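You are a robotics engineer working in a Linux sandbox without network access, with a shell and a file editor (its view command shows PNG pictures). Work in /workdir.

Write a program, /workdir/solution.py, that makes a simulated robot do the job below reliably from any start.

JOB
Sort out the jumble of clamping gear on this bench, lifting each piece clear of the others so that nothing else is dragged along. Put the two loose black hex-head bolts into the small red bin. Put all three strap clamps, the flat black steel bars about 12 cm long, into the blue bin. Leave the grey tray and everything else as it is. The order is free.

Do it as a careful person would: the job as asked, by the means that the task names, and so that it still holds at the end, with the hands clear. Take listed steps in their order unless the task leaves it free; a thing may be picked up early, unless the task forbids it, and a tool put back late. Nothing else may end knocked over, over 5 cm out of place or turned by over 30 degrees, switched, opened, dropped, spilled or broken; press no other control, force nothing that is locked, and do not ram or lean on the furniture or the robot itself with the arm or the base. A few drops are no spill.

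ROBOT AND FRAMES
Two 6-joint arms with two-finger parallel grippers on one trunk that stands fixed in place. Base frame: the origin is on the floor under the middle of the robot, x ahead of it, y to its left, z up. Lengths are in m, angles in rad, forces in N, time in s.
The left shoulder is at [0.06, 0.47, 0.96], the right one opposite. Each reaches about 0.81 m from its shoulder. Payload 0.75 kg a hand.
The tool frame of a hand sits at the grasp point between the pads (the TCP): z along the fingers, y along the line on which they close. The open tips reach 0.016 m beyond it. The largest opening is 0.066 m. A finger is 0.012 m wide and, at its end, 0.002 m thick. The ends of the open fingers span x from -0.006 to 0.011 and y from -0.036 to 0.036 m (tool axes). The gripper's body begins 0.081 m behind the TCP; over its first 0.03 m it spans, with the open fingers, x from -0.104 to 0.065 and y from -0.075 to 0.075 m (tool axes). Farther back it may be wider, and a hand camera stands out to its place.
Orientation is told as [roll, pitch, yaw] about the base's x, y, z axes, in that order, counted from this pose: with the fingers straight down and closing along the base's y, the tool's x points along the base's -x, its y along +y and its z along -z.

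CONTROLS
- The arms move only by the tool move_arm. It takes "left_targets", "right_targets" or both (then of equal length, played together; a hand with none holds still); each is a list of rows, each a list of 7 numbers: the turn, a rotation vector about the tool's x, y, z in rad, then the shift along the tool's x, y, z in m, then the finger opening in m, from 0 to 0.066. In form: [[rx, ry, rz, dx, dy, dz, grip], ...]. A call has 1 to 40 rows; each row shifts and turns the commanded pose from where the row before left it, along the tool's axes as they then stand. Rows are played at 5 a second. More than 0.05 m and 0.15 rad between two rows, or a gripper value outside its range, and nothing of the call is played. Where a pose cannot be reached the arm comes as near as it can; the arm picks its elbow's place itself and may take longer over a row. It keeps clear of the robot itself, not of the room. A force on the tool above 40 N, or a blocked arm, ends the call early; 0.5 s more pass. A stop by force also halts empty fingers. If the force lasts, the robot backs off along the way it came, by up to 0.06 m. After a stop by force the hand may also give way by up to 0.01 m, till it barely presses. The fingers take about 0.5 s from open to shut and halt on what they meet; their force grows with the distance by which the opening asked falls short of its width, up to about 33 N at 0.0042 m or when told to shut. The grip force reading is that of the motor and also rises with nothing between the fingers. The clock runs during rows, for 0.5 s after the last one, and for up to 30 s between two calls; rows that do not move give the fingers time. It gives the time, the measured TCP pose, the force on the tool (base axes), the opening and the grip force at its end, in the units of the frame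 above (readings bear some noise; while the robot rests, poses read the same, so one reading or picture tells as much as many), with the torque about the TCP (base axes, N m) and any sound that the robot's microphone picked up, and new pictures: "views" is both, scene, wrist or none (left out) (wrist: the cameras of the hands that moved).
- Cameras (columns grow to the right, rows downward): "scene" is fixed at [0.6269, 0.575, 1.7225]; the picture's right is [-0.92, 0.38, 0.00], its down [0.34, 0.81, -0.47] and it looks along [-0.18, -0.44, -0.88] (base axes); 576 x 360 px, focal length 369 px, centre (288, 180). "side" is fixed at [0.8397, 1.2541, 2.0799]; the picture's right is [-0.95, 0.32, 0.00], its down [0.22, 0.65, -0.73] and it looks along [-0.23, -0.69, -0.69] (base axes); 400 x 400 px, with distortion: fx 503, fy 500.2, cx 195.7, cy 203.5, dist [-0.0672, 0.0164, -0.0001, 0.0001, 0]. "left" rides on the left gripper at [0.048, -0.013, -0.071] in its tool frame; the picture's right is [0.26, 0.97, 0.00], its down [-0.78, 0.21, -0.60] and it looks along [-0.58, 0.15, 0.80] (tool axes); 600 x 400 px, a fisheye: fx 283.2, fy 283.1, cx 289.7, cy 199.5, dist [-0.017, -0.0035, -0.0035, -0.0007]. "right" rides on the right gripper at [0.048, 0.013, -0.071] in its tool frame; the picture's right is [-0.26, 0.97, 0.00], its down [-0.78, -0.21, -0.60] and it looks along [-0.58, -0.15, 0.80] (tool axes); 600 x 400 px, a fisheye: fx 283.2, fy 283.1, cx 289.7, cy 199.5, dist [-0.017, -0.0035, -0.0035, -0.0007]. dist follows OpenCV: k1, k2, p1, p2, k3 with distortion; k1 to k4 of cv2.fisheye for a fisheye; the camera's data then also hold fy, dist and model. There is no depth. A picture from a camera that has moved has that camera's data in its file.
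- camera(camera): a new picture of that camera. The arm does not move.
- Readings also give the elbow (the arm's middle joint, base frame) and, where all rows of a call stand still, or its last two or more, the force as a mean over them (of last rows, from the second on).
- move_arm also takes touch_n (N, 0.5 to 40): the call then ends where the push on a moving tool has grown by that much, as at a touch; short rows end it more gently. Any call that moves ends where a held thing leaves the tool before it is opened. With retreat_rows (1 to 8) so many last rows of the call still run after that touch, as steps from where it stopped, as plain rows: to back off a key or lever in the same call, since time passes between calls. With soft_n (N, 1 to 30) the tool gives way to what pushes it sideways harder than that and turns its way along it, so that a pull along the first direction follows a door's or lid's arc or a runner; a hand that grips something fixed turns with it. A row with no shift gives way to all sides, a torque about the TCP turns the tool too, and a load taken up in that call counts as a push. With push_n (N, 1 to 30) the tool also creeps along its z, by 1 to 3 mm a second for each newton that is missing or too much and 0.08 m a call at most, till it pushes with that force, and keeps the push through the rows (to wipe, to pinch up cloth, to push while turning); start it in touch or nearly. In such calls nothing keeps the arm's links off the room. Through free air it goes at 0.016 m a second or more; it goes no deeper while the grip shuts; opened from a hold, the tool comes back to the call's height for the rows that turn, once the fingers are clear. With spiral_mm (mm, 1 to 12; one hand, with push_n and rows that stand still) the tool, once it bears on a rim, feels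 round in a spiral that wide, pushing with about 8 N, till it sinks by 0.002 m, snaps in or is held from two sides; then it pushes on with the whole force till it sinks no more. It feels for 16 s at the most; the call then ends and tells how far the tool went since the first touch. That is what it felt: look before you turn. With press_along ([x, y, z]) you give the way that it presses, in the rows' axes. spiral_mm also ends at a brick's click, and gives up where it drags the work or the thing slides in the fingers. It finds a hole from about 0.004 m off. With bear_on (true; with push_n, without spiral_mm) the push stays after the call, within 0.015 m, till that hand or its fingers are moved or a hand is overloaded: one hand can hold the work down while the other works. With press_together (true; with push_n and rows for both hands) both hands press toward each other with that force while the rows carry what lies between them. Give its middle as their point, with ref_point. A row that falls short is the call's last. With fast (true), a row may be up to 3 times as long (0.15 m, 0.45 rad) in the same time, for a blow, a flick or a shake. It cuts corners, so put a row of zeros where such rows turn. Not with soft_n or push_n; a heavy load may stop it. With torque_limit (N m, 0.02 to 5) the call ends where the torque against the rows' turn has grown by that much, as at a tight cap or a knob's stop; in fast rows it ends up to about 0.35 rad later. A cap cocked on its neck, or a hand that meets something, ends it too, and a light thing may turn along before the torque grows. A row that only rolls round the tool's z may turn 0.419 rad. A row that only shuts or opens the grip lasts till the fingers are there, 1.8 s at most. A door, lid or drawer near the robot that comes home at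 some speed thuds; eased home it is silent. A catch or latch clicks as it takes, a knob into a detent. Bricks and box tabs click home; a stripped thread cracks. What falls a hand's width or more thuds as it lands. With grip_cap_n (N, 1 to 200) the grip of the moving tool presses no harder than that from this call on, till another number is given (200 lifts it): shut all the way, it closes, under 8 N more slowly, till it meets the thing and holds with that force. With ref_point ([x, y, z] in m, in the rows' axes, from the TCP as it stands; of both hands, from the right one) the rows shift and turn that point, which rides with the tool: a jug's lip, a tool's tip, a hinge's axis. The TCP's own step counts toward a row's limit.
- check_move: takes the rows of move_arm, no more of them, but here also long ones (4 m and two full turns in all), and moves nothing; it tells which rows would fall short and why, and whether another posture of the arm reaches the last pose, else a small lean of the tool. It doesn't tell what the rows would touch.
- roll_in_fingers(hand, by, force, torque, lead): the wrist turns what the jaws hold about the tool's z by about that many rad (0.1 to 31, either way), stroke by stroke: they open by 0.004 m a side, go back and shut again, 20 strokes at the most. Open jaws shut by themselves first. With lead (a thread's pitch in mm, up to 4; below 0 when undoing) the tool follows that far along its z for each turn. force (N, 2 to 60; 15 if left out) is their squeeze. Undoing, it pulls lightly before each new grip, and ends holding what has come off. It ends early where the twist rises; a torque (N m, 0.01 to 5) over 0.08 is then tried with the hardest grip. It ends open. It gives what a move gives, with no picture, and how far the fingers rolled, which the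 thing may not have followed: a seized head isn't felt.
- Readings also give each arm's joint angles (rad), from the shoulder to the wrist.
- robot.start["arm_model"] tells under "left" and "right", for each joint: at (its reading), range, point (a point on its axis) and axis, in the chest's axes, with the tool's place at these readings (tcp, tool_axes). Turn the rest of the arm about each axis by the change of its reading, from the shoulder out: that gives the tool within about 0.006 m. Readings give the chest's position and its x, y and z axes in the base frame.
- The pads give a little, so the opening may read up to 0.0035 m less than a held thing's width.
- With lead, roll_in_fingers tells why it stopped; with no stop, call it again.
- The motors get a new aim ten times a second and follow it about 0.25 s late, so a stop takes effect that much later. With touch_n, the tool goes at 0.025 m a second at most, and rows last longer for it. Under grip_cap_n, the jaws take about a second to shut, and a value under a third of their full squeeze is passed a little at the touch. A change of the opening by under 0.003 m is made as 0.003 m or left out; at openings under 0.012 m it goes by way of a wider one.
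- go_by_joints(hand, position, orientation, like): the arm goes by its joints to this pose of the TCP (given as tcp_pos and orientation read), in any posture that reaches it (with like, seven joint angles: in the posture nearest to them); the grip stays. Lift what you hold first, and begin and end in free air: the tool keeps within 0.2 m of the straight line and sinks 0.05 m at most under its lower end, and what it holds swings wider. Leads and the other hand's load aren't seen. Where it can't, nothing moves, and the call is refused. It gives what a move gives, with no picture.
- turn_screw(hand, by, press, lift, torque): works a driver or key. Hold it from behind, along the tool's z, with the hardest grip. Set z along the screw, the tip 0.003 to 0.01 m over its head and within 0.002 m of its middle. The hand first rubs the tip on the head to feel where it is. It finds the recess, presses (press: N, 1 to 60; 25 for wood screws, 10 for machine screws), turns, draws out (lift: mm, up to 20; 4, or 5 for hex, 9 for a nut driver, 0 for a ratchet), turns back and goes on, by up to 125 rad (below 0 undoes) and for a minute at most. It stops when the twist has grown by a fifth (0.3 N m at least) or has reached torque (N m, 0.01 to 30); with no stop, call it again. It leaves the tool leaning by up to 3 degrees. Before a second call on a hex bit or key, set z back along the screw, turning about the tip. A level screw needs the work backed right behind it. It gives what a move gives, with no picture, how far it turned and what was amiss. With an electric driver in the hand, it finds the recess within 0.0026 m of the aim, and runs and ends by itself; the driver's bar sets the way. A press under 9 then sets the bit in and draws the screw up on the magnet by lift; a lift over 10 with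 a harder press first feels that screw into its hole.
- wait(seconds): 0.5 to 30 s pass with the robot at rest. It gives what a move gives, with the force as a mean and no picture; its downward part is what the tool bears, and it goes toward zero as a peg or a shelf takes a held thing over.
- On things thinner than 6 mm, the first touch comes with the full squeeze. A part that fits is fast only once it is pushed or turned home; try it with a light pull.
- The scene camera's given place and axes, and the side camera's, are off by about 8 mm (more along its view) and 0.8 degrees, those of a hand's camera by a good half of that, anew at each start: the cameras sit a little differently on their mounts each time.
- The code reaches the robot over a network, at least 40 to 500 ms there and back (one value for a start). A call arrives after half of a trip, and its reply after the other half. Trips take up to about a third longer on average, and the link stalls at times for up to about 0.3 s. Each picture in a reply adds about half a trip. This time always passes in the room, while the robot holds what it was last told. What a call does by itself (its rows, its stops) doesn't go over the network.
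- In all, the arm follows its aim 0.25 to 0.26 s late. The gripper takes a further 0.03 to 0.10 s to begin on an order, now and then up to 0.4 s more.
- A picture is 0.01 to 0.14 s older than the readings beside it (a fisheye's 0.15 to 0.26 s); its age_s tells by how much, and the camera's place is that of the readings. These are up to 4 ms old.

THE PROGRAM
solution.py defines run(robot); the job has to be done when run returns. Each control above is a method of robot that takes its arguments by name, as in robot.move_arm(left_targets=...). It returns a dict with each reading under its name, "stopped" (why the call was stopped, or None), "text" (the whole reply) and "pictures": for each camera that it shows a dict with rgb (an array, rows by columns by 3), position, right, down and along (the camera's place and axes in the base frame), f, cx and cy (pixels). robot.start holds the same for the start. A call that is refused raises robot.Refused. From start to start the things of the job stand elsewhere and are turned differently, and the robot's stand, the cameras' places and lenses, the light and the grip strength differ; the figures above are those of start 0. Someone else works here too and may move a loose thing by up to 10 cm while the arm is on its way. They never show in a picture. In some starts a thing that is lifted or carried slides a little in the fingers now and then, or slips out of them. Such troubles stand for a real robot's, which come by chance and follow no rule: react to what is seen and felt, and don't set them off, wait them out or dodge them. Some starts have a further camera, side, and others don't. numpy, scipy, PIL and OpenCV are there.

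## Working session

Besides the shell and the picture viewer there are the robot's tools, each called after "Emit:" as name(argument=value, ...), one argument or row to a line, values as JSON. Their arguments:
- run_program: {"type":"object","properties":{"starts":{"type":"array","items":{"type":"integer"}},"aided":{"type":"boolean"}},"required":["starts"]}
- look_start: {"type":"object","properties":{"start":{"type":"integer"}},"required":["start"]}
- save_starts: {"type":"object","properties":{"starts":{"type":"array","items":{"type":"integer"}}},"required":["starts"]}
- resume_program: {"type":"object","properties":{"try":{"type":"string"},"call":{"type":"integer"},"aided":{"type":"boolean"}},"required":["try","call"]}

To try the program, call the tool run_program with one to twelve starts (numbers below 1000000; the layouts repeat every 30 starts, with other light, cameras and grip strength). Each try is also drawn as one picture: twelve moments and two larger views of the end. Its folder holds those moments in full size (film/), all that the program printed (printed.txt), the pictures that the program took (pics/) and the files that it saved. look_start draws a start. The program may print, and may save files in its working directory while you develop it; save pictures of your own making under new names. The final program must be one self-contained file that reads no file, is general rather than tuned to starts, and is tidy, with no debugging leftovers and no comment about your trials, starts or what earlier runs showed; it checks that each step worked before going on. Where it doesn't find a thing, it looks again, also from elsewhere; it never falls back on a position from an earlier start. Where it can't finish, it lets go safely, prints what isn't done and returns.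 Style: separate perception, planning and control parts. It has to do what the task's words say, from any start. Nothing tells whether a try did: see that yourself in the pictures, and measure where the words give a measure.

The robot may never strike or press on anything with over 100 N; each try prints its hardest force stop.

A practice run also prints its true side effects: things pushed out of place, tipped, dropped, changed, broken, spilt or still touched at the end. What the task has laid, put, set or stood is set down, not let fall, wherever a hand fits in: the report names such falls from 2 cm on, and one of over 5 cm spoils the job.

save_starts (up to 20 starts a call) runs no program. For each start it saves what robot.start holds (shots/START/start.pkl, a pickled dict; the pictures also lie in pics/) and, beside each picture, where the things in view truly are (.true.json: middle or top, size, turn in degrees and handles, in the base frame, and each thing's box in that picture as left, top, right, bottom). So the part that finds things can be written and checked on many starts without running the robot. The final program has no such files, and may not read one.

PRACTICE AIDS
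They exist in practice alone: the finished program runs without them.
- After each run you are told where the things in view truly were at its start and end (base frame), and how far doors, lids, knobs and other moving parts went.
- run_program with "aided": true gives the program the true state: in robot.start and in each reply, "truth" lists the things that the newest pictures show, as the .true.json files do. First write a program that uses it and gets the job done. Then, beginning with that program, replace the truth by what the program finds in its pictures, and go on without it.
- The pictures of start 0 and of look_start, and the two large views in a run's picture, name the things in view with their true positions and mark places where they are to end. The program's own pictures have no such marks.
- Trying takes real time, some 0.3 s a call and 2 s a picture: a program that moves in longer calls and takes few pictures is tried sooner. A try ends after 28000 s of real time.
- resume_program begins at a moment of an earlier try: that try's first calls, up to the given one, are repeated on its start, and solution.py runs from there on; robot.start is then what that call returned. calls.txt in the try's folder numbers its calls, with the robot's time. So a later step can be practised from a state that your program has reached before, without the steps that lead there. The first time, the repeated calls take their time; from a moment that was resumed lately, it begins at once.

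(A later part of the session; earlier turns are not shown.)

Emit:
run_program(
  starts=[251,252,253,254,255,256],
)

```text
start 251: the program ran to its end; ended at 354 s after 151 calls; force stops 0; side effects: none; picture: runs/053_start251/film.png
truly, at the start (base frame, m): long hex bolt middle [0.375, -0.085, 0.791], turned -120.0 degrees; reject bin middle [0.391, -0.307, 0.806], turned 173.0 degrees; long hex bolt middle [0.438, -0.08, 0.791], turned -70.0 degrees; strap clamp middle [0.424, 0.097, 0.799], turned 180.0 degrees; parts bin middle [0.55, 0.361, 0.812], turned 165.0 degrees; strap clamp middle [0.375, 0.024, 0.799], turned -90.0 degrees; strap clamp middle [0.438, 0.024, 0.799], turned -90.0 degrees; first bench front tapping arm lower bar middle [0.293, 0.0, 1.335], turned to -0.0 degrees (shut 9.0, open -56.0); first bench front tapping arm gas spring rod middle [0.454, -0.016, 1.283], turned to -0.0 degrees (shut -80.0, open 80.0); first bench front tapping arm elbow middle [0.509, -0.105, 1.24], turned to -0.0 degrees (shut -64.0, open 236.0); empty tap holder middle [0.395, 0.39, 0.813], turned 180.0 degrees; first bench front tapping arm housing middle [0.657, 0.145, 1.095], turned to 0.0 degrees (shut -110.0, open 110.0); report tray middle [0.405, -0.01, 0.793], turned -90.0 degrees; first bench front tapping arm gas spring middle [0.363, 0.029, 1.385], slid to -0.0 (shut -0.12, open 0.12); first bench front tapping arm upper bar middle [0.297, -0.001, 1.431], turned to -0.0 degrees (shut -61.0, open 14.0); first bench front tapping arm power switch middle [0.733, 0.28, 1.19], turned to 0.0 degrees (shut 0.0, open 90.0)
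truly, at the end (base frame, m): long hex bolt middle [0.395, -0.278, 0.792], turned 176.0 degrees; reject bin middle [0.391, -0.306, 0.806], turned 174.0 degrees; long hex bolt middle [0.39, -0.319, 0.788], turned 151.0 degrees; strap clamp middle [0.533, 0.395, 0.799], turned -86.0 degrees; parts bin middle [0.55, 0.361, 0.812], turned 165.0 degrees; strap clamp middle [0.583, 0.383, 0.799], turned -105.0 degrees; strap clamp middle [0.533, 0.301, 0.799], turned -175.0 degrees; empty tap holder middle [0.395, 0.39, 0.813], turned 180.0 degrees; setting block middle [0.625, -0.34, 0.802], turned -132.0 degrees; first bench rear tapping arm housing middle [0.62, -0.57, 1.095], turned to 0.0 degrees (shut -110.0, open 110.0); shop rag middle [0.617, -0.209, 0.789], its own corners [[0.656, -0.14, 0.787], [0.57, -0.192, 0.777], [0.645, -0.28, 0.777], [0.561, -0.197, 0.777]], 40% lying open; first bench rear tapping arm power switch middle [0.718, -0.449, 1.19], turned to 0.0 degrees (shut 0.0, open 90.0); first bench front tapping arm housing middle [0.657, 0.145, 1.095], turned to 0.0 degrees (shut -110.0, open 110.0); adjustable wrench middle [0.737, -0.177, 0.784], turned -140.0 degrees; first bench right drawer middle [0.45, -0.216, 0.602], slid to 0.0 (shut 0.0, open 0.38); first bench left drawer middle [0.45, 0.216, 0.602], slid to 0.0 (shut 0.0, open 0.38)
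truly, parts that move: first bench front tapping arm lower bar turns from 9 (shut) to -56 (open) degrees: -0 at the start, -0 to -0 on the way, -0 at the end; first bench front tapping arm gas spring rod turns from -80 (shut) to 80 (open) degrees: -0 at the start, -0 to -0 on the way, -0 at the end; first bench front tapping arm elbow turns from -64 (shut) to 236 (open) degrees: -0 at the start, -0 to -0 on the way, -0 at the end; first bench front tapping arm housing turns from -110 (shut) to 110 (open) degrees: 0 at the start, 0 to 0 on the way, 0 at the end; first bench front tapping arm gas spring slides from -120 (shut) to 120 (open) mm: -0 at the start, -0 to -0 on the way, -0 at the end; first bench front tapping arm upper bar turns from -61 (shut) to 14 (open) degrees: -0 at the start, -0 to -0 on the way, -0 at the end; first bench front tapping arm power switch turns from 0 (shut) to 90 (open) degrees: 0 at the start, 0 to 0 on the way, 0 at the end; first bench rear tapping arm housing turns from -110 (shut) to 110 (open) degrees: 0 at the start, 0 to 0 on the way, 0 at the end
Setback: the bolt slipped out

start 252: the program ran to its end; ended at 307 s after 133 calls; force stops 0; side effects: none; picture: runs/053_start252/film.png
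truly, at the start (base frame, m): long hex bolt middle [0.375, -0.085, 0.791], turned -120.0 degrees; reject bin middle [0.369, -0.279, 0.806], turned 152.0 degrees; long hex bolt middle [0.438, -0.08, 0.791], turned -70.0 degrees; strap clamp middle [0.424, 0.097, 0.799], turned 180.0 degrees; parts bin middle [0.566, 0.303, 0.812], turned -157.0 degrees; strap clamp middle [0.375, 0.024, 0.799], turned -90.0 degrees; strap clamp middle [0.438, 0.024, 0.799], turned -90.0 degrees; first bench front tapping arm elbow middle [0.509, -0.105, 1.24], turned to -0.0 degrees (shut -64.0, open 236.0); report tray middle [0.405, -0.01, 0.793], turned -90.0 degrees; first bench front tapping arm gas spring rod middle [0.454, -0.016, 1.283], turned to -0.0 degrees (shut -80.0, open 80.0); first bench front tapping arm lower bar middle [0.293, 0.0, 1.335], turned to -0.0 degrees (shut 9.0, open -56.0); empty tap holder middle [0.395, 0.39, 0.813], turned 180.0 degrees; first bench front tapping arm housing middle [0.657, 0.145, 1.095], turned to 0.0 degrees (shut -110.0, open 110.0); first bench front tapping arm gas spring middle [0.363, 0.029, 1.385], slid to -0.0 (shut -0.12, open 0.12); empty tap holder middle [-0.01, 0.149, 1.273], turned 180.0 degrees; shop rag middle [0.617, -0.209, 0.789], its own corners [[0.656, -0.14, 0.787], [0.57, -0.193, 0.777], [0.645, -0.281, 0.777], [0.561, -0.198, 0.777]], 40% lying open
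truly, at the end (base frame, m): long hex bolt middle [0.36, -0.293, 0.792], turned 174.0 degrees; reject bin middle [0.369, -0.279, 0.806], turned 152.0 degrees; long hex bolt middle [0.379, -0.252, 0.79], turned -24.0 degrees; strap clamp middle [0.588, 0.252, 0.799], turned -174.0 degrees; parts bin middle [0.565, 0.305, 0.812], turned -156.0 degrees; strap clamp middle [0.532, 0.363, 0.799], turned -154.0 degrees; strap clamp middle [0.559, 0.326, 0.799], turned -165.0 degrees; empty tap holder middle [0.395, 0.39, 0.813], turned 180.0 degrees; setting block middle [0.625, -0.34, 0.802], turned -132.0 degrees; first bench rear tapping arm housing middle [0.62, -0.57, 1.095], turned to 0.0 degrees (shut -110.0, open 110.0); shop rag middle [0.617, -0.209, 0.789], its own corners [[0.656, -0.14, 0.787], [0.57, -0.193, 0.777], [0.645, -0.281, 0.777], [0.561, -0.198, 0.777]], 40% lying open; first bench rear tapping arm power switch middle [0.717, -0.45, 1.19], turned to 0.0 degrees (shut 0.0, open 90.0); first bench front tapping arm housing middle [0.657, 0.145, 1.095], turned to 0.0 degrees (shut -110.0, open 110.0); adjustable wrench middle [0.737, -0.177, 0.784], turned -140.0 degrees; first bench right drawer middle [0.45, -0.216, 0.602], slid to 0.0 (shut 0.0, open 0.38); first bench front tapping arm power switch middle [0.733, 0.28, 1.19], turned to 0.0 degrees (shut 0.0, open 90.0)
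truly, parts that move: first bench front tapping arm elbow turns from -64 (shut) to 236 (open) degrees: -0 at the start, -0 to -0 on the way, -0 at the end; first bench front tapping arm gas spring rod turns from -80 (shut) to 80 (open) degrees: -0 at the start, -0 to -0 on the way, -0 at the end; first bench front tapping arm lower bar turns from 9 (shut) to -56 (open) degrees: -0 at the start, -0 to -0 on the way, -0 at the end; first bench front tapping arm housing turns from -110 (shut) to 110 (open) degrees: 0 at the start, 0 to 0 on the way, 0 at the end; first bench front tapping arm gas spring slides from -120 (shut) to 120 (open) mm: -0 at the start, -0 to -0 on the way, -0 at the end; first bench rear tapping arm housing turns from -110 (shut) to 110 (open) degrees: 0 at the start, 0 to 0 on the way, 0 at the end; first bench rear tapping arm power switch turns from 0 (shut) to 90 (open) degrees: 0 at the start, 0 to 0 on the way, 0 at the end; first bench left drawer slides from 0 (shut) to 380 (open) mm: 0 at the start, 0 to 0 on the way, 0 at the end

start 253: the program ran to its end; ended at 322 s after 132 calls; force stops 0; side effects: none; picture: runs/053_start253/film.png
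truly, at the start (base frame, m): long hex bolt middle [0.375, -0.085, 0.791], turned -120.0 degrees; reject bin middle [0.441, -0.372, 0.806], turned -88.0 degrees; long hex bolt middle [0.438, -0.08, 0.791], turned -70.0 degrees; strap clamp middle [0.424, 0.097, 0.799], turned 180.0 degrees; parts bin middle [0.602, 0.278, 0.812], turned -53.0 degrees; strap clamp middle [0.375, 0.024, 0.799], turned -90.0 degrees; strap clamp middle [0.438, 0.024, 0.799], turned -90.0 degrees; first bench front tapping arm lower bar middle [0.293, 0.0, 1.335], turned to -0.0 degrees (shut 9.0, open -56.0); first bench front tapping arm gas spring rod middle [0.454, -0.016, 1.283], turned to -0.0 degrees (shut -80.0, open 80.0); first bench front tapping arm elbow middle [0.509, -0.105, 1.24], turned to -0.0 degrees (shut -64.0, open 236.0); report tray middle [0.405, -0.01, 0.793], turned -90.0 degrees; first bench front tapping arm gas spring middle [0.363, 0.029, 1.385], slid to -0.0 (shut -0.12, open 0.12); first bench front tapping arm housing middle [0.657, 0.145, 1.095], turned to 0.0 degrees (shut -110.0, open 110.0); first bench front tapping arm upper bar middle [0.297, -0.001, 1.431], turned to -0.0 degrees (shut -61.0, open 14.0); empty tap holder middle [0.395, 0.39, 0.813], turned 180.0 degrees; shop rag middle [0.617, -0.001, 0.787], its own corners [[0.665, 0.032, 0.777], [0.585, -0.011, 0.777], [0.52, -0.04, 0.777], [0.692, -0.05, 0.777]], 49% lying open
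truly, at the end (base frame, m): long hex bolt middle [0.42, -0.369, 0.792], turned -97.0 degrees; reject bin middle [0.443, -0.372, 0.806], turned -88.0 degrees; long hex bolt middle [0.466, -0.368, 0.792], turned -108.0 degrees; strap clamp middle [0.554, 0.242, 0.799], turned -71.0 degrees; parts bin middle [0.602, 0.278, 0.812], turned -53.0 degrees; strap clamp middle [0.621, 0.286, 0.799], turned -62.0 degrees; strap clamp middle [0.587, 0.263, 0.799], turned -71.0 degrees; empty tap holder middle [0.395, 0.39, 0.813], turned 180.0 degrees; setting block middle [0.625, -0.34, 0.802], turned -132.0 degrees; first bench rear tapping arm housing middle [0.62, -0.57, 1.095], turned to 0.0 degrees (shut -110.0, open 110.0); shop rag middle [0.617, -0.209, 0.789], its own corners [[0.656, -0.14, 0.787], [0.57, -0.193, 0.777], [0.645, -0.281, 0.777], [0.561, -0.198, 0.777]], 40% lying open; first bench front tapping arm housing middle [0.657, 0.145, 1.095], turned to 0.0 degrees (shut -110.0, open 110.0); first bench rear tapping arm power switch middle [0.717, -0.45, 1.19], turned to 0.0 degrees (shut 0.0, open 90.0); adjustable wrench middle [0.737, -0.177, 0.784], turned -140.0 degrees; first bench front tapping arm power switch middle [0.733, 0.28, 1.19], turned to 0.0 degrees (shut 0.0, open 90.0); first bench right drawer middle [0.45, -0.216, 0.602], slid to 0.0 (shut 0.0, open 0.38)
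truly, parts that move: first bench front tapping arm lower bar turns from 9 (shut) to -56 (open) degrees: -0 at the start, -0 to -0 on the way, -0 at the end; first bench front tapping arm gas spring rod turns from -80 (shut) to 80 (open) degrees: -0 at the start, -0 to -0 on the way, -0 at the end; first bench front tapping arm elbow turns from -64 (shut) to 236 (open) degrees: -0 at the start, -0 to -0 on the way, -0 at the end; first bench front tapping arm gas spring slides from -120 (shut) to 120 (open) mm: -0 at the start, -0 to -0 on the way, -0 at the end; first bench front tapping arm housing turns from -110 (shut) to 110 (open) degrees: 0 at the start, 0 to 0 on the way, 0 at the end; first bench front tapping arm upper bar turns from -61 (shut) to 14 (open) degrees: -0 at the start, -0 to -0 on the way, -0 at the end; first bench rear tapping arm housing turns from -110 (shut) to 110 (open) degrees: 0 at the start, 0 to 0 on the way, 0 at the end; first bench rear tapping arm power switch turns from 0 (shut) to 90 (open) degrees: 0 at the start, 0 to 0 on the way, 0 at the end

start 254: the program ran to its end; ended at 439 s after 176 calls; force stops 0; side effects: none; picture: runs/053_start254/film.png
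truly, at the start (base frame, m): long hex bolt middle [0.375, -0.035, 0.791], turned -120.0 degrees; reject bin middle [0.356, -0.281, 0.806], turned -71.0 degrees; long hex bolt middle [0.438, -0.03, 0.791], turned -70.0 degrees; strap clamp middle [0.424, 0.147, 0.799], turned 180.0 degrees; parts bin middle [0.566, 0.305, 0.812], turned 98.0 degrees; strap clamp middle [0.375, 0.074, 0.799], turned -90.0 degrees; strap clamp middle [0.438, 0.074, 0.799], turned -90.0 degrees; first bench front tapping arm elbow middle [0.509, -0.055, 1.24], turned to -0.0 degrees (shut -64.0, open 236.0); first bench front tapping arm lower bar middle [0.293, 0.05, 1.335], turned to -0.0 degrees (shut 9.0, open -56.0); report tray middle [0.405, 0.04, 0.793], turned -90.0 degrees; first bench front tapping arm gas spring rod middle [0.454, 0.034, 1.283], turned to -0.0 degrees (shut -80.0, open 80.0); first bench front tapping arm gas spring middle [0.363, 0.079, 1.385], slid to -0.0 (shut -0.12, open 0.12); empty tap holder middle [-0.01, 0.199, 1.273], turned 180.0 degrees; first bench front tapping arm upper bar middle [0.297, 0.049, 1.431], turned to -0.0 degrees (shut -61.0, open 14.0); first bench front tapping arm housing middle [0.657, 0.195, 1.095], turned to 0.0 degrees (shut -110.0, open 110.0); first bench front tapping arm chuck middle [-0.01, 0.199, 1.31], turned to -0.0 degrees (shut 0.0, open 360.0)
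truly, at the end (base frame, m): long hex bolt middle [0.384, -0.274, 0.792], turned -62.0 degrees; reject bin middle [0.36, -0.282, 0.806], turned -69.0 degrees; long hex bolt middle [0.338, -0.289, 0.792], turned -49.0 degrees; strap clamp middle [0.502, 0.3, 0.799], turned -91.0 degrees; parts bin middle [0.566, 0.305, 0.812], turned 98.0 degrees; strap clamp middle [0.548, 0.3, 0.799], turned -92.0 degrees; strap clamp middle [0.587, 0.308, 0.799], turned -91.0 degrees; empty tap holder middle [0.395, 0.44, 0.813], turned 180.0 degrees; setting block middle [0.625, -0.29, 0.802], turned -132.0 degrees; first bench rear tapping arm housing middle [0.62, -0.52, 1.095], turned to 0.0 degrees (shut -110.0, open 110.0); shop rag middle [0.617, -0.159, 0.789], its own corners [[0.656, -0.09, 0.787], [0.57, -0.143, 0.777], [0.645, -0.231, 0.777], [0.561, -0.148, 0.777]], 40% lying open; first bench front tapping arm housing middle [0.657, 0.195, 1.095], turned to 0.0 degrees (shut -110.0, open 110.0); first bench rear tapping arm power switch middle [0.717, -0.4, 1.19], turned to 0.0 degrees (shut 0.0, open 90.0); first bench front tapping arm power switch middle [0.734, 0.33, 1.19], turned to 0.0 degrees (shut 0.0, open 90.0); adjustable wrench middle [0.737, -0.127, 0.784], turned -140.0 degrees; report tray middle [0.405, 0.041, 0.793], turned -90.0 degrees
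truly, parts that move: first bench front tapping arm elbow turns from -64 (shut) to 236 (open) degrees: -0 at the start, -0 to -0 on the way, -0 at the end; first bench front tapping arm lower bar turns from 9 (shut) to -56 (open) degrees: -0 at the start, -0 to -0 on the way, -0 at the end; first bench front tapping arm gas spring rod turns from -80 (shut) to 80 (open) degrees: -0 at the start, -0 to -0 on the way, -0 at the end; first bench front tapping arm gas spring slides from -120 (shut) to 120 (open) mm: -0 at the start, -0 to -0 on the way, -0 at the end; first bench front tapping arm upper bar turns from -61 (shut) to 14 (open) degrees: -0 at the start, -0 to -0 on the way, -0 at the end; first bench front tapping arm housing turns from -110 (shut) to 110 (open) degrees: 0 at the start, 0 to 0 on the way, 0 at the end; first bench front tapping arm chuck turns from 0 (shut) to 360 (open) degrees: -0 at the start, -0 to -0 on the way, -0 at the end; first bench rear tapping arm housing turns from -110 (shut) to 110 (open) degrees: 0 at the start, 0 to 0 on the way, 0 at the end
Setback: the strap clamp slipped out
Setback: the strap clamp slipped out
Setback: the strap clamp slipped out

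start 255: the program ran to its end; ended at 483 s after 161 calls; force stops 0; side effects: none; picture: runs/053_start255/film.png
truly, at the start (base frame, m): long hex bolt middle [0.375, -0.035, 0.791], turned -120.0 degrees; reject bin middle [0.349, -0.314, 0.806], turned -32.0 degrees; long hex bolt middle [0.438, -0.03, 0.791], turned -70.0 degrees; strap clamp middle [0.424, 0.147, 0.799], turned 180.0 degrees; parts bin middle [0.633, 0.245, 0.812], turned 118.0 degrees; strap clamp middle [0.375, 0.074, 0.799], turned -90.0 degrees; strap clamp middle [0.438, 0.074, 0.799], turned -90.0 degrees; first bench front tapping arm elbow middle [0.509, -0.055, 1.24], turned to -0.0 degrees (shut -64.0, open 236.0); first bench front tapping arm housing middle [0.657, 0.195, 1.095], turned to 0.0 degrees (shut -110.0, open 110.0); first bench front tapping arm lower bar middle [0.293, 0.05, 1.335], turned to -0.0 degrees (shut 9.0, open -56.0); report tray middle [0.405, 0.04, 0.793], turned -90.0 degrees; first bench front tapping arm gas spring rod middle [0.454, 0.034, 1.283], turned to -0.0 degrees (shut -80.0, open 80.0); empty tap holder middle [0.395, 0.44, 0.813], turned 180.0 degrees; first bench front tapping arm gas spring middle [0.363, 0.079, 1.385], slid to -0.0 (shut -0.12, open 0.12); shop rag middle [0.617, 0.049, 0.787], its own corners [[0.665, 0.082, 0.777], [0.585, 0.039, 0.777], [0.52, 0.01, 0.777], [0.692, 0.0, 0.777]], 49% lying open; first bench front tapping arm upper bar middle [0.297, 0.049, 1.431], turned to -0.0 degrees (shut -61.0, open 14.0)
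truly, at the end (base frame, m): long hex bolt middle [0.364, -0.292, 0.791], turned -33.0 degrees; reject bin middle [0.35, -0.314, 0.806], turned -33.0 degrees; long hex bolt middle [0.335, -0.333, 0.79], turned -18.0 degrees; strap clamp middle [0.659, 0.25, 0.799], turned 127.0 degrees; parts bin middle [0.633, 0.245, 0.812], turned 118.0 degrees; strap clamp middle [0.618, 0.234, 0.799], turned -62.0 degrees; strap clamp middle [0.58, 0.216, 0.799], turned -71.0 degrees; empty tap holder middle [0.395, 0.44, 0.813], turned 180.0 degrees; setting block middle [0.625, -0.29, 0.802], turned -132.0 degrees; first bench rear tapping arm housing middle [0.62, -0.52, 1.095], turned to 0.0 degrees (shut -110.0, open 110.0); shop rag middle [0.617, -0.159, 0.789], its own corners [[0.656, -0.09, 0.787], [0.57, -0.142, 0.777], [0.645, -0.23, 0.777], [0.561, -0.147, 0.777]], 40% lying open; first bench front tapping arm housing middle [0.657, 0.195, 1.095], turned to 0.0 degrees (shut -110.0, open 110.0); first bench left drawer middle [0.45, 0.266, 0.602], slid to 0.0 (shut 0.0, open 0.38); first bench rear tapping arm power switch middle [0.718, -0.399, 1.19], turned to 0.0 degrees (shut 0.0, open 90.0); first bench front tapping arm power switch middle [0.733, 0.33, 1.19], turned to 0.0 degrees (shut 0.0, open 90.0); first bench right drawer middle [0.45, -0.166, 0.602], slid to 0.0 (shut 0.0, open 0.38)
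truly, parts that move: first bench front tapping arm elbow turns from -64 (shut) to 236 (open) degrees: -0 at the start, -0 to -0 on the way, -0 at the end; first bench front tapping arm housing turns from -110 (shut) to 110 (open) degrees: 0 at the start, 0 to 0 on the way, 0 at the end; first bench front tapping arm lower bar turns from 9 (shut) to -56 (open) degrees: -0 at the start, -0 to -0 on the way, -0 at the end; first bench front tapping arm gas spring rod turns from -80 (shut) to 80 (open) degrees: -0 at the start, -0 to -0 on the way, -0 at the end; first bench front tapping arm gas spring slides from -120 (shut) to 120 (open) mm: -0 at the start, -0 to -0 on the way, -0 at the end; first bench front tapping arm upper bar turns from -61 (shut) to 14 (open) degrees: -0 at the start, -0 to -0 on the way, -0 at the end; first bench rear tapping arm housing turns from -110 (shut) to 110 (open) degrees: 0 at the start, 0 to 0 on the way, 0 at the end; first bench rear tapping arm power switch turns from 0 (shut) to 90 (open) degrees: 0 at the start, 0 to 0 on the way, 0 at the end
Setback: the strap clamp slipped out
Setback: the bolt slipped out

start 256: the program ran to its end; ended at 371 s after 136 calls; force stops 4, the hardest at 40 N; side effects: none; picture: runs/053_start256/film.png
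truly, at the start (base frame, m): long hex bolt middle [0.425, -0.085, 0.791], turned -120.0 degrees; reject bin middle [0.428, -0.376, 0.806], turned 116.0 degrees; long hex bolt middle [0.488, -0.08, 0.791], turned -70.0 degrees; strap clamp middle [0.474, 0.097, 0.799], turned 180.0 degrees; parts bin middle [0.648, 0.325, 0.812], turned 80.0 degrees; strap clamp middle [0.425, 0.024, 0.799], turned -90.0 degrees; strap clamp middle [0.488, 0.024, 0.799], turned -90.0 degrees; report tray middle [0.455, -0.01, 0.793], turned -90.0 degrees; first bench front tapping arm elbow middle [0.559, -0.105, 1.24], turned to -0.0 degrees (shut -64.0, open 236.0); first bench front tapping arm gas spring rod middle [0.504, -0.016, 1.283], turned to -0.0 degrees (shut -80.0, open 80.0); first bench front tapping arm lower bar middle [0.343, 0.0, 1.335], turned to -0.0 degrees (shut 9.0, open -56.0); empty tap holder middle [0.445, 0.39, 0.813], turned 180.0 degrees; first bench front tapping arm housing middle [0.707, 0.145, 1.095], turned to 0.0 degrees (shut -110.0, open 110.0); first bench front tapping arm gas spring middle [0.413, 0.029, 1.385], slid to -0.0 (shut -0.12, open 0.12); empty tap holder middle [0.04, 0.149, 1.273], turned -180.0 degrees; first bench front tapping arm upper bar middle [0.347, -0.001, 1.431], turned to -0.0 degrees (shut -61.0, open 14.0)
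truly, at the end (base frame, m): long hex bolt middle [0.45, -0.363, 0.792], turned -63.0 degrees; reject bin middle [0.428, -0.376, 0.806], turned 116.0 degrees; long hex bolt middle [0.407, -0.382, 0.792], turned -62.0 degrees; strap clamp middle [0.678, 0.317, 0.799], turned 100.0 degrees; parts bin middle [0.648, 0.325, 0.812], turned 80.0 degrees; strap clamp middle [0.59, 0.338, 0.799], turned -92.0 degrees; strap clamp middle [0.632, 0.327, 0.799], turned -82.0 degrees; empty tap holder middle [0.445, 0.39, 0.813], turned 180.0 degrees; setting block middle [0.675, -0.34, 0.802], turned -132.0 degrees; first bench rear tapping arm housing middle [0.67, -0.57, 1.095], turned to 0.0 degrees (shut -110.0, open 110.0); shop rag middle [0.667, -0.209, 0.789], its own corners [[0.706, -0.14, 0.787], [0.62, -0.192, 0.777], [0.695, -0.28, 0.777], [0.611, -0.197, 0.777]], 40% lying open; first bench front tapping arm housing middle [0.707, 0.145, 1.095], turned to 0.0 degrees (shut -110.0, open 110.0); first bench rear tapping arm power switch middle [0.768, -0.449, 1.19], turned to 0.0 degrees (shut 0.0, open 90.0); adjustable wrench middle [0.787, -0.177, 0.784], turned -140.0 degrees; first bench front tapping arm power switch middle [0.783, 0.28, 1.19], turned to 0.0 degrees (shut 0.0, open 90.0); report tray middle [0.455, -0.014, 0.793], turned -91.0 degrees
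truly, parts that move: first bench front tapping arm elbow turns from -64 (shut) to 236 (open) degrees: -0 at the start, -0 to -0 on the way, -0 at the end; first bench front tapping arm gas spring rod turns from -80 (shut) to 80 (open) degrees: -0 at the start, -0 to -0 on the way, -0 at the end; first bench front tapping arm lower bar turns from 9 (shut) to -56 (open) degrees: -0 at the start, -0 to -0 on the way, -0 at the end; first bench front tapping arm housing turns from -110 (shut) to 110 (open) degrees: 0 at the start, 0 to 0 on the way, 0 at the end; first bench front tapping arm gas spring slides from -120 (shut) to 120 (open) mm: -0 at the start, -0 to -0 on the way, -0 at the end; first bench front tapping arm upper bar turns from -61 (shut) to 14 (open) degrees: -0 at the start, -0 to -0 on the way, -0 at the end; first bench rear tapping arm housing turns from -110 (shut) to 110 (open) degrees: 0 at the start, 0 to 0 on the way, 0 at the end; first bench right drawer slides from 0 (shut) to 380 (open) mm: 0 at the start, 0 to 0 on the way, 0 at the end
ForceStop: stopped in row 3 (left hand): the force on the tool passed its limit at 40 N (the readings are from after the stop); the commanded pose is now the measured one
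```

```bash
cd /workdir && md5sum solution.py dev/safe_053.py && cat dev/inbin.py && python3 dev/inbin.py <<'E'
251 0.391 -0.306 174 0.395 -0.278 0.39 -0.319 0.55 0.361 165 0.533 0.395 0.583 0.383 0.533 0.301
252 0.369 -0.279 152 0.36 -0.293 0.379 -0.252 0.565 0.305 -156 0.588 0.252 0.532 0.363 0.559 0.326
253 0.443 -0.372 -88 0.42 -0.369 0.466 -0.368 0.602 0.278 -53 0.554 0.242 0.621 0.286 0.587 0.263
254 0.36 -0.282 -69 0.384 -0.274 0.338 -0.289 0.566 0.305 98 0.502 0.3 0.548 0.3 0.587 0.308
255 0.35 -0.314 -33 0.364 -0.292 0.335 -0.333 0.633 0.245 118 0.659 0.25 0.618 0.234 0.58 0.216
256 0.428 -0.376 116 0.45 -0.363 0.407 -0.382 0.648 0.325 80 0.678 0.317 0.59 0.338 0.632 0.327
E
```

```text
adf6174de389988a3a9eaa586a7bc153  solution.py
adf6174de389988a3a9eaa586a7bc153  dev/safe_053.py
import numpy as np,sys
# line: start  red x y yaw  b b  blue x y yaw  c c c
for l in sys.stdin:
    v=list(map(float,l.split())); out=[]
    for (x,y,a),pts,half in ((v[1:4],v[4:8],(.051,.066)),(v[8:11],v[11:17],(.0785,.106))):
        a=np.radians(a); R=np.array([[np.cos(a),-np.sin(a)],[np.sin(a),np.cos(a)]])
        out.append(((half-np.abs((np.reshape(pts,(-1,2))-(x,y))@R)).min(1)*1e3).round().astype(int).tolist())
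    print(int(v[0]),'mm inside the nearest wall: bolts',out[0],'clamps',out[1])
251 mm inside the nearest wall: bolts [38, 51] clamps [53, 52, 44]
252 mm inside the nearest wall: bolts [49, 37] clamps [48, 40, 75]
253 mm inside the nearest wall: bolts [43, 43] clamps [46, 73, 76]
254 mm inside the nearest wall: bolts [41, 43] clamps [42, 76, 78]
255 mm inside the nearest wall: bolts [40, 42] clamps [71, 76, 46]
256 mm inside the nearest wall: bolts [41, 44] clamps [75, 47, 78]
```

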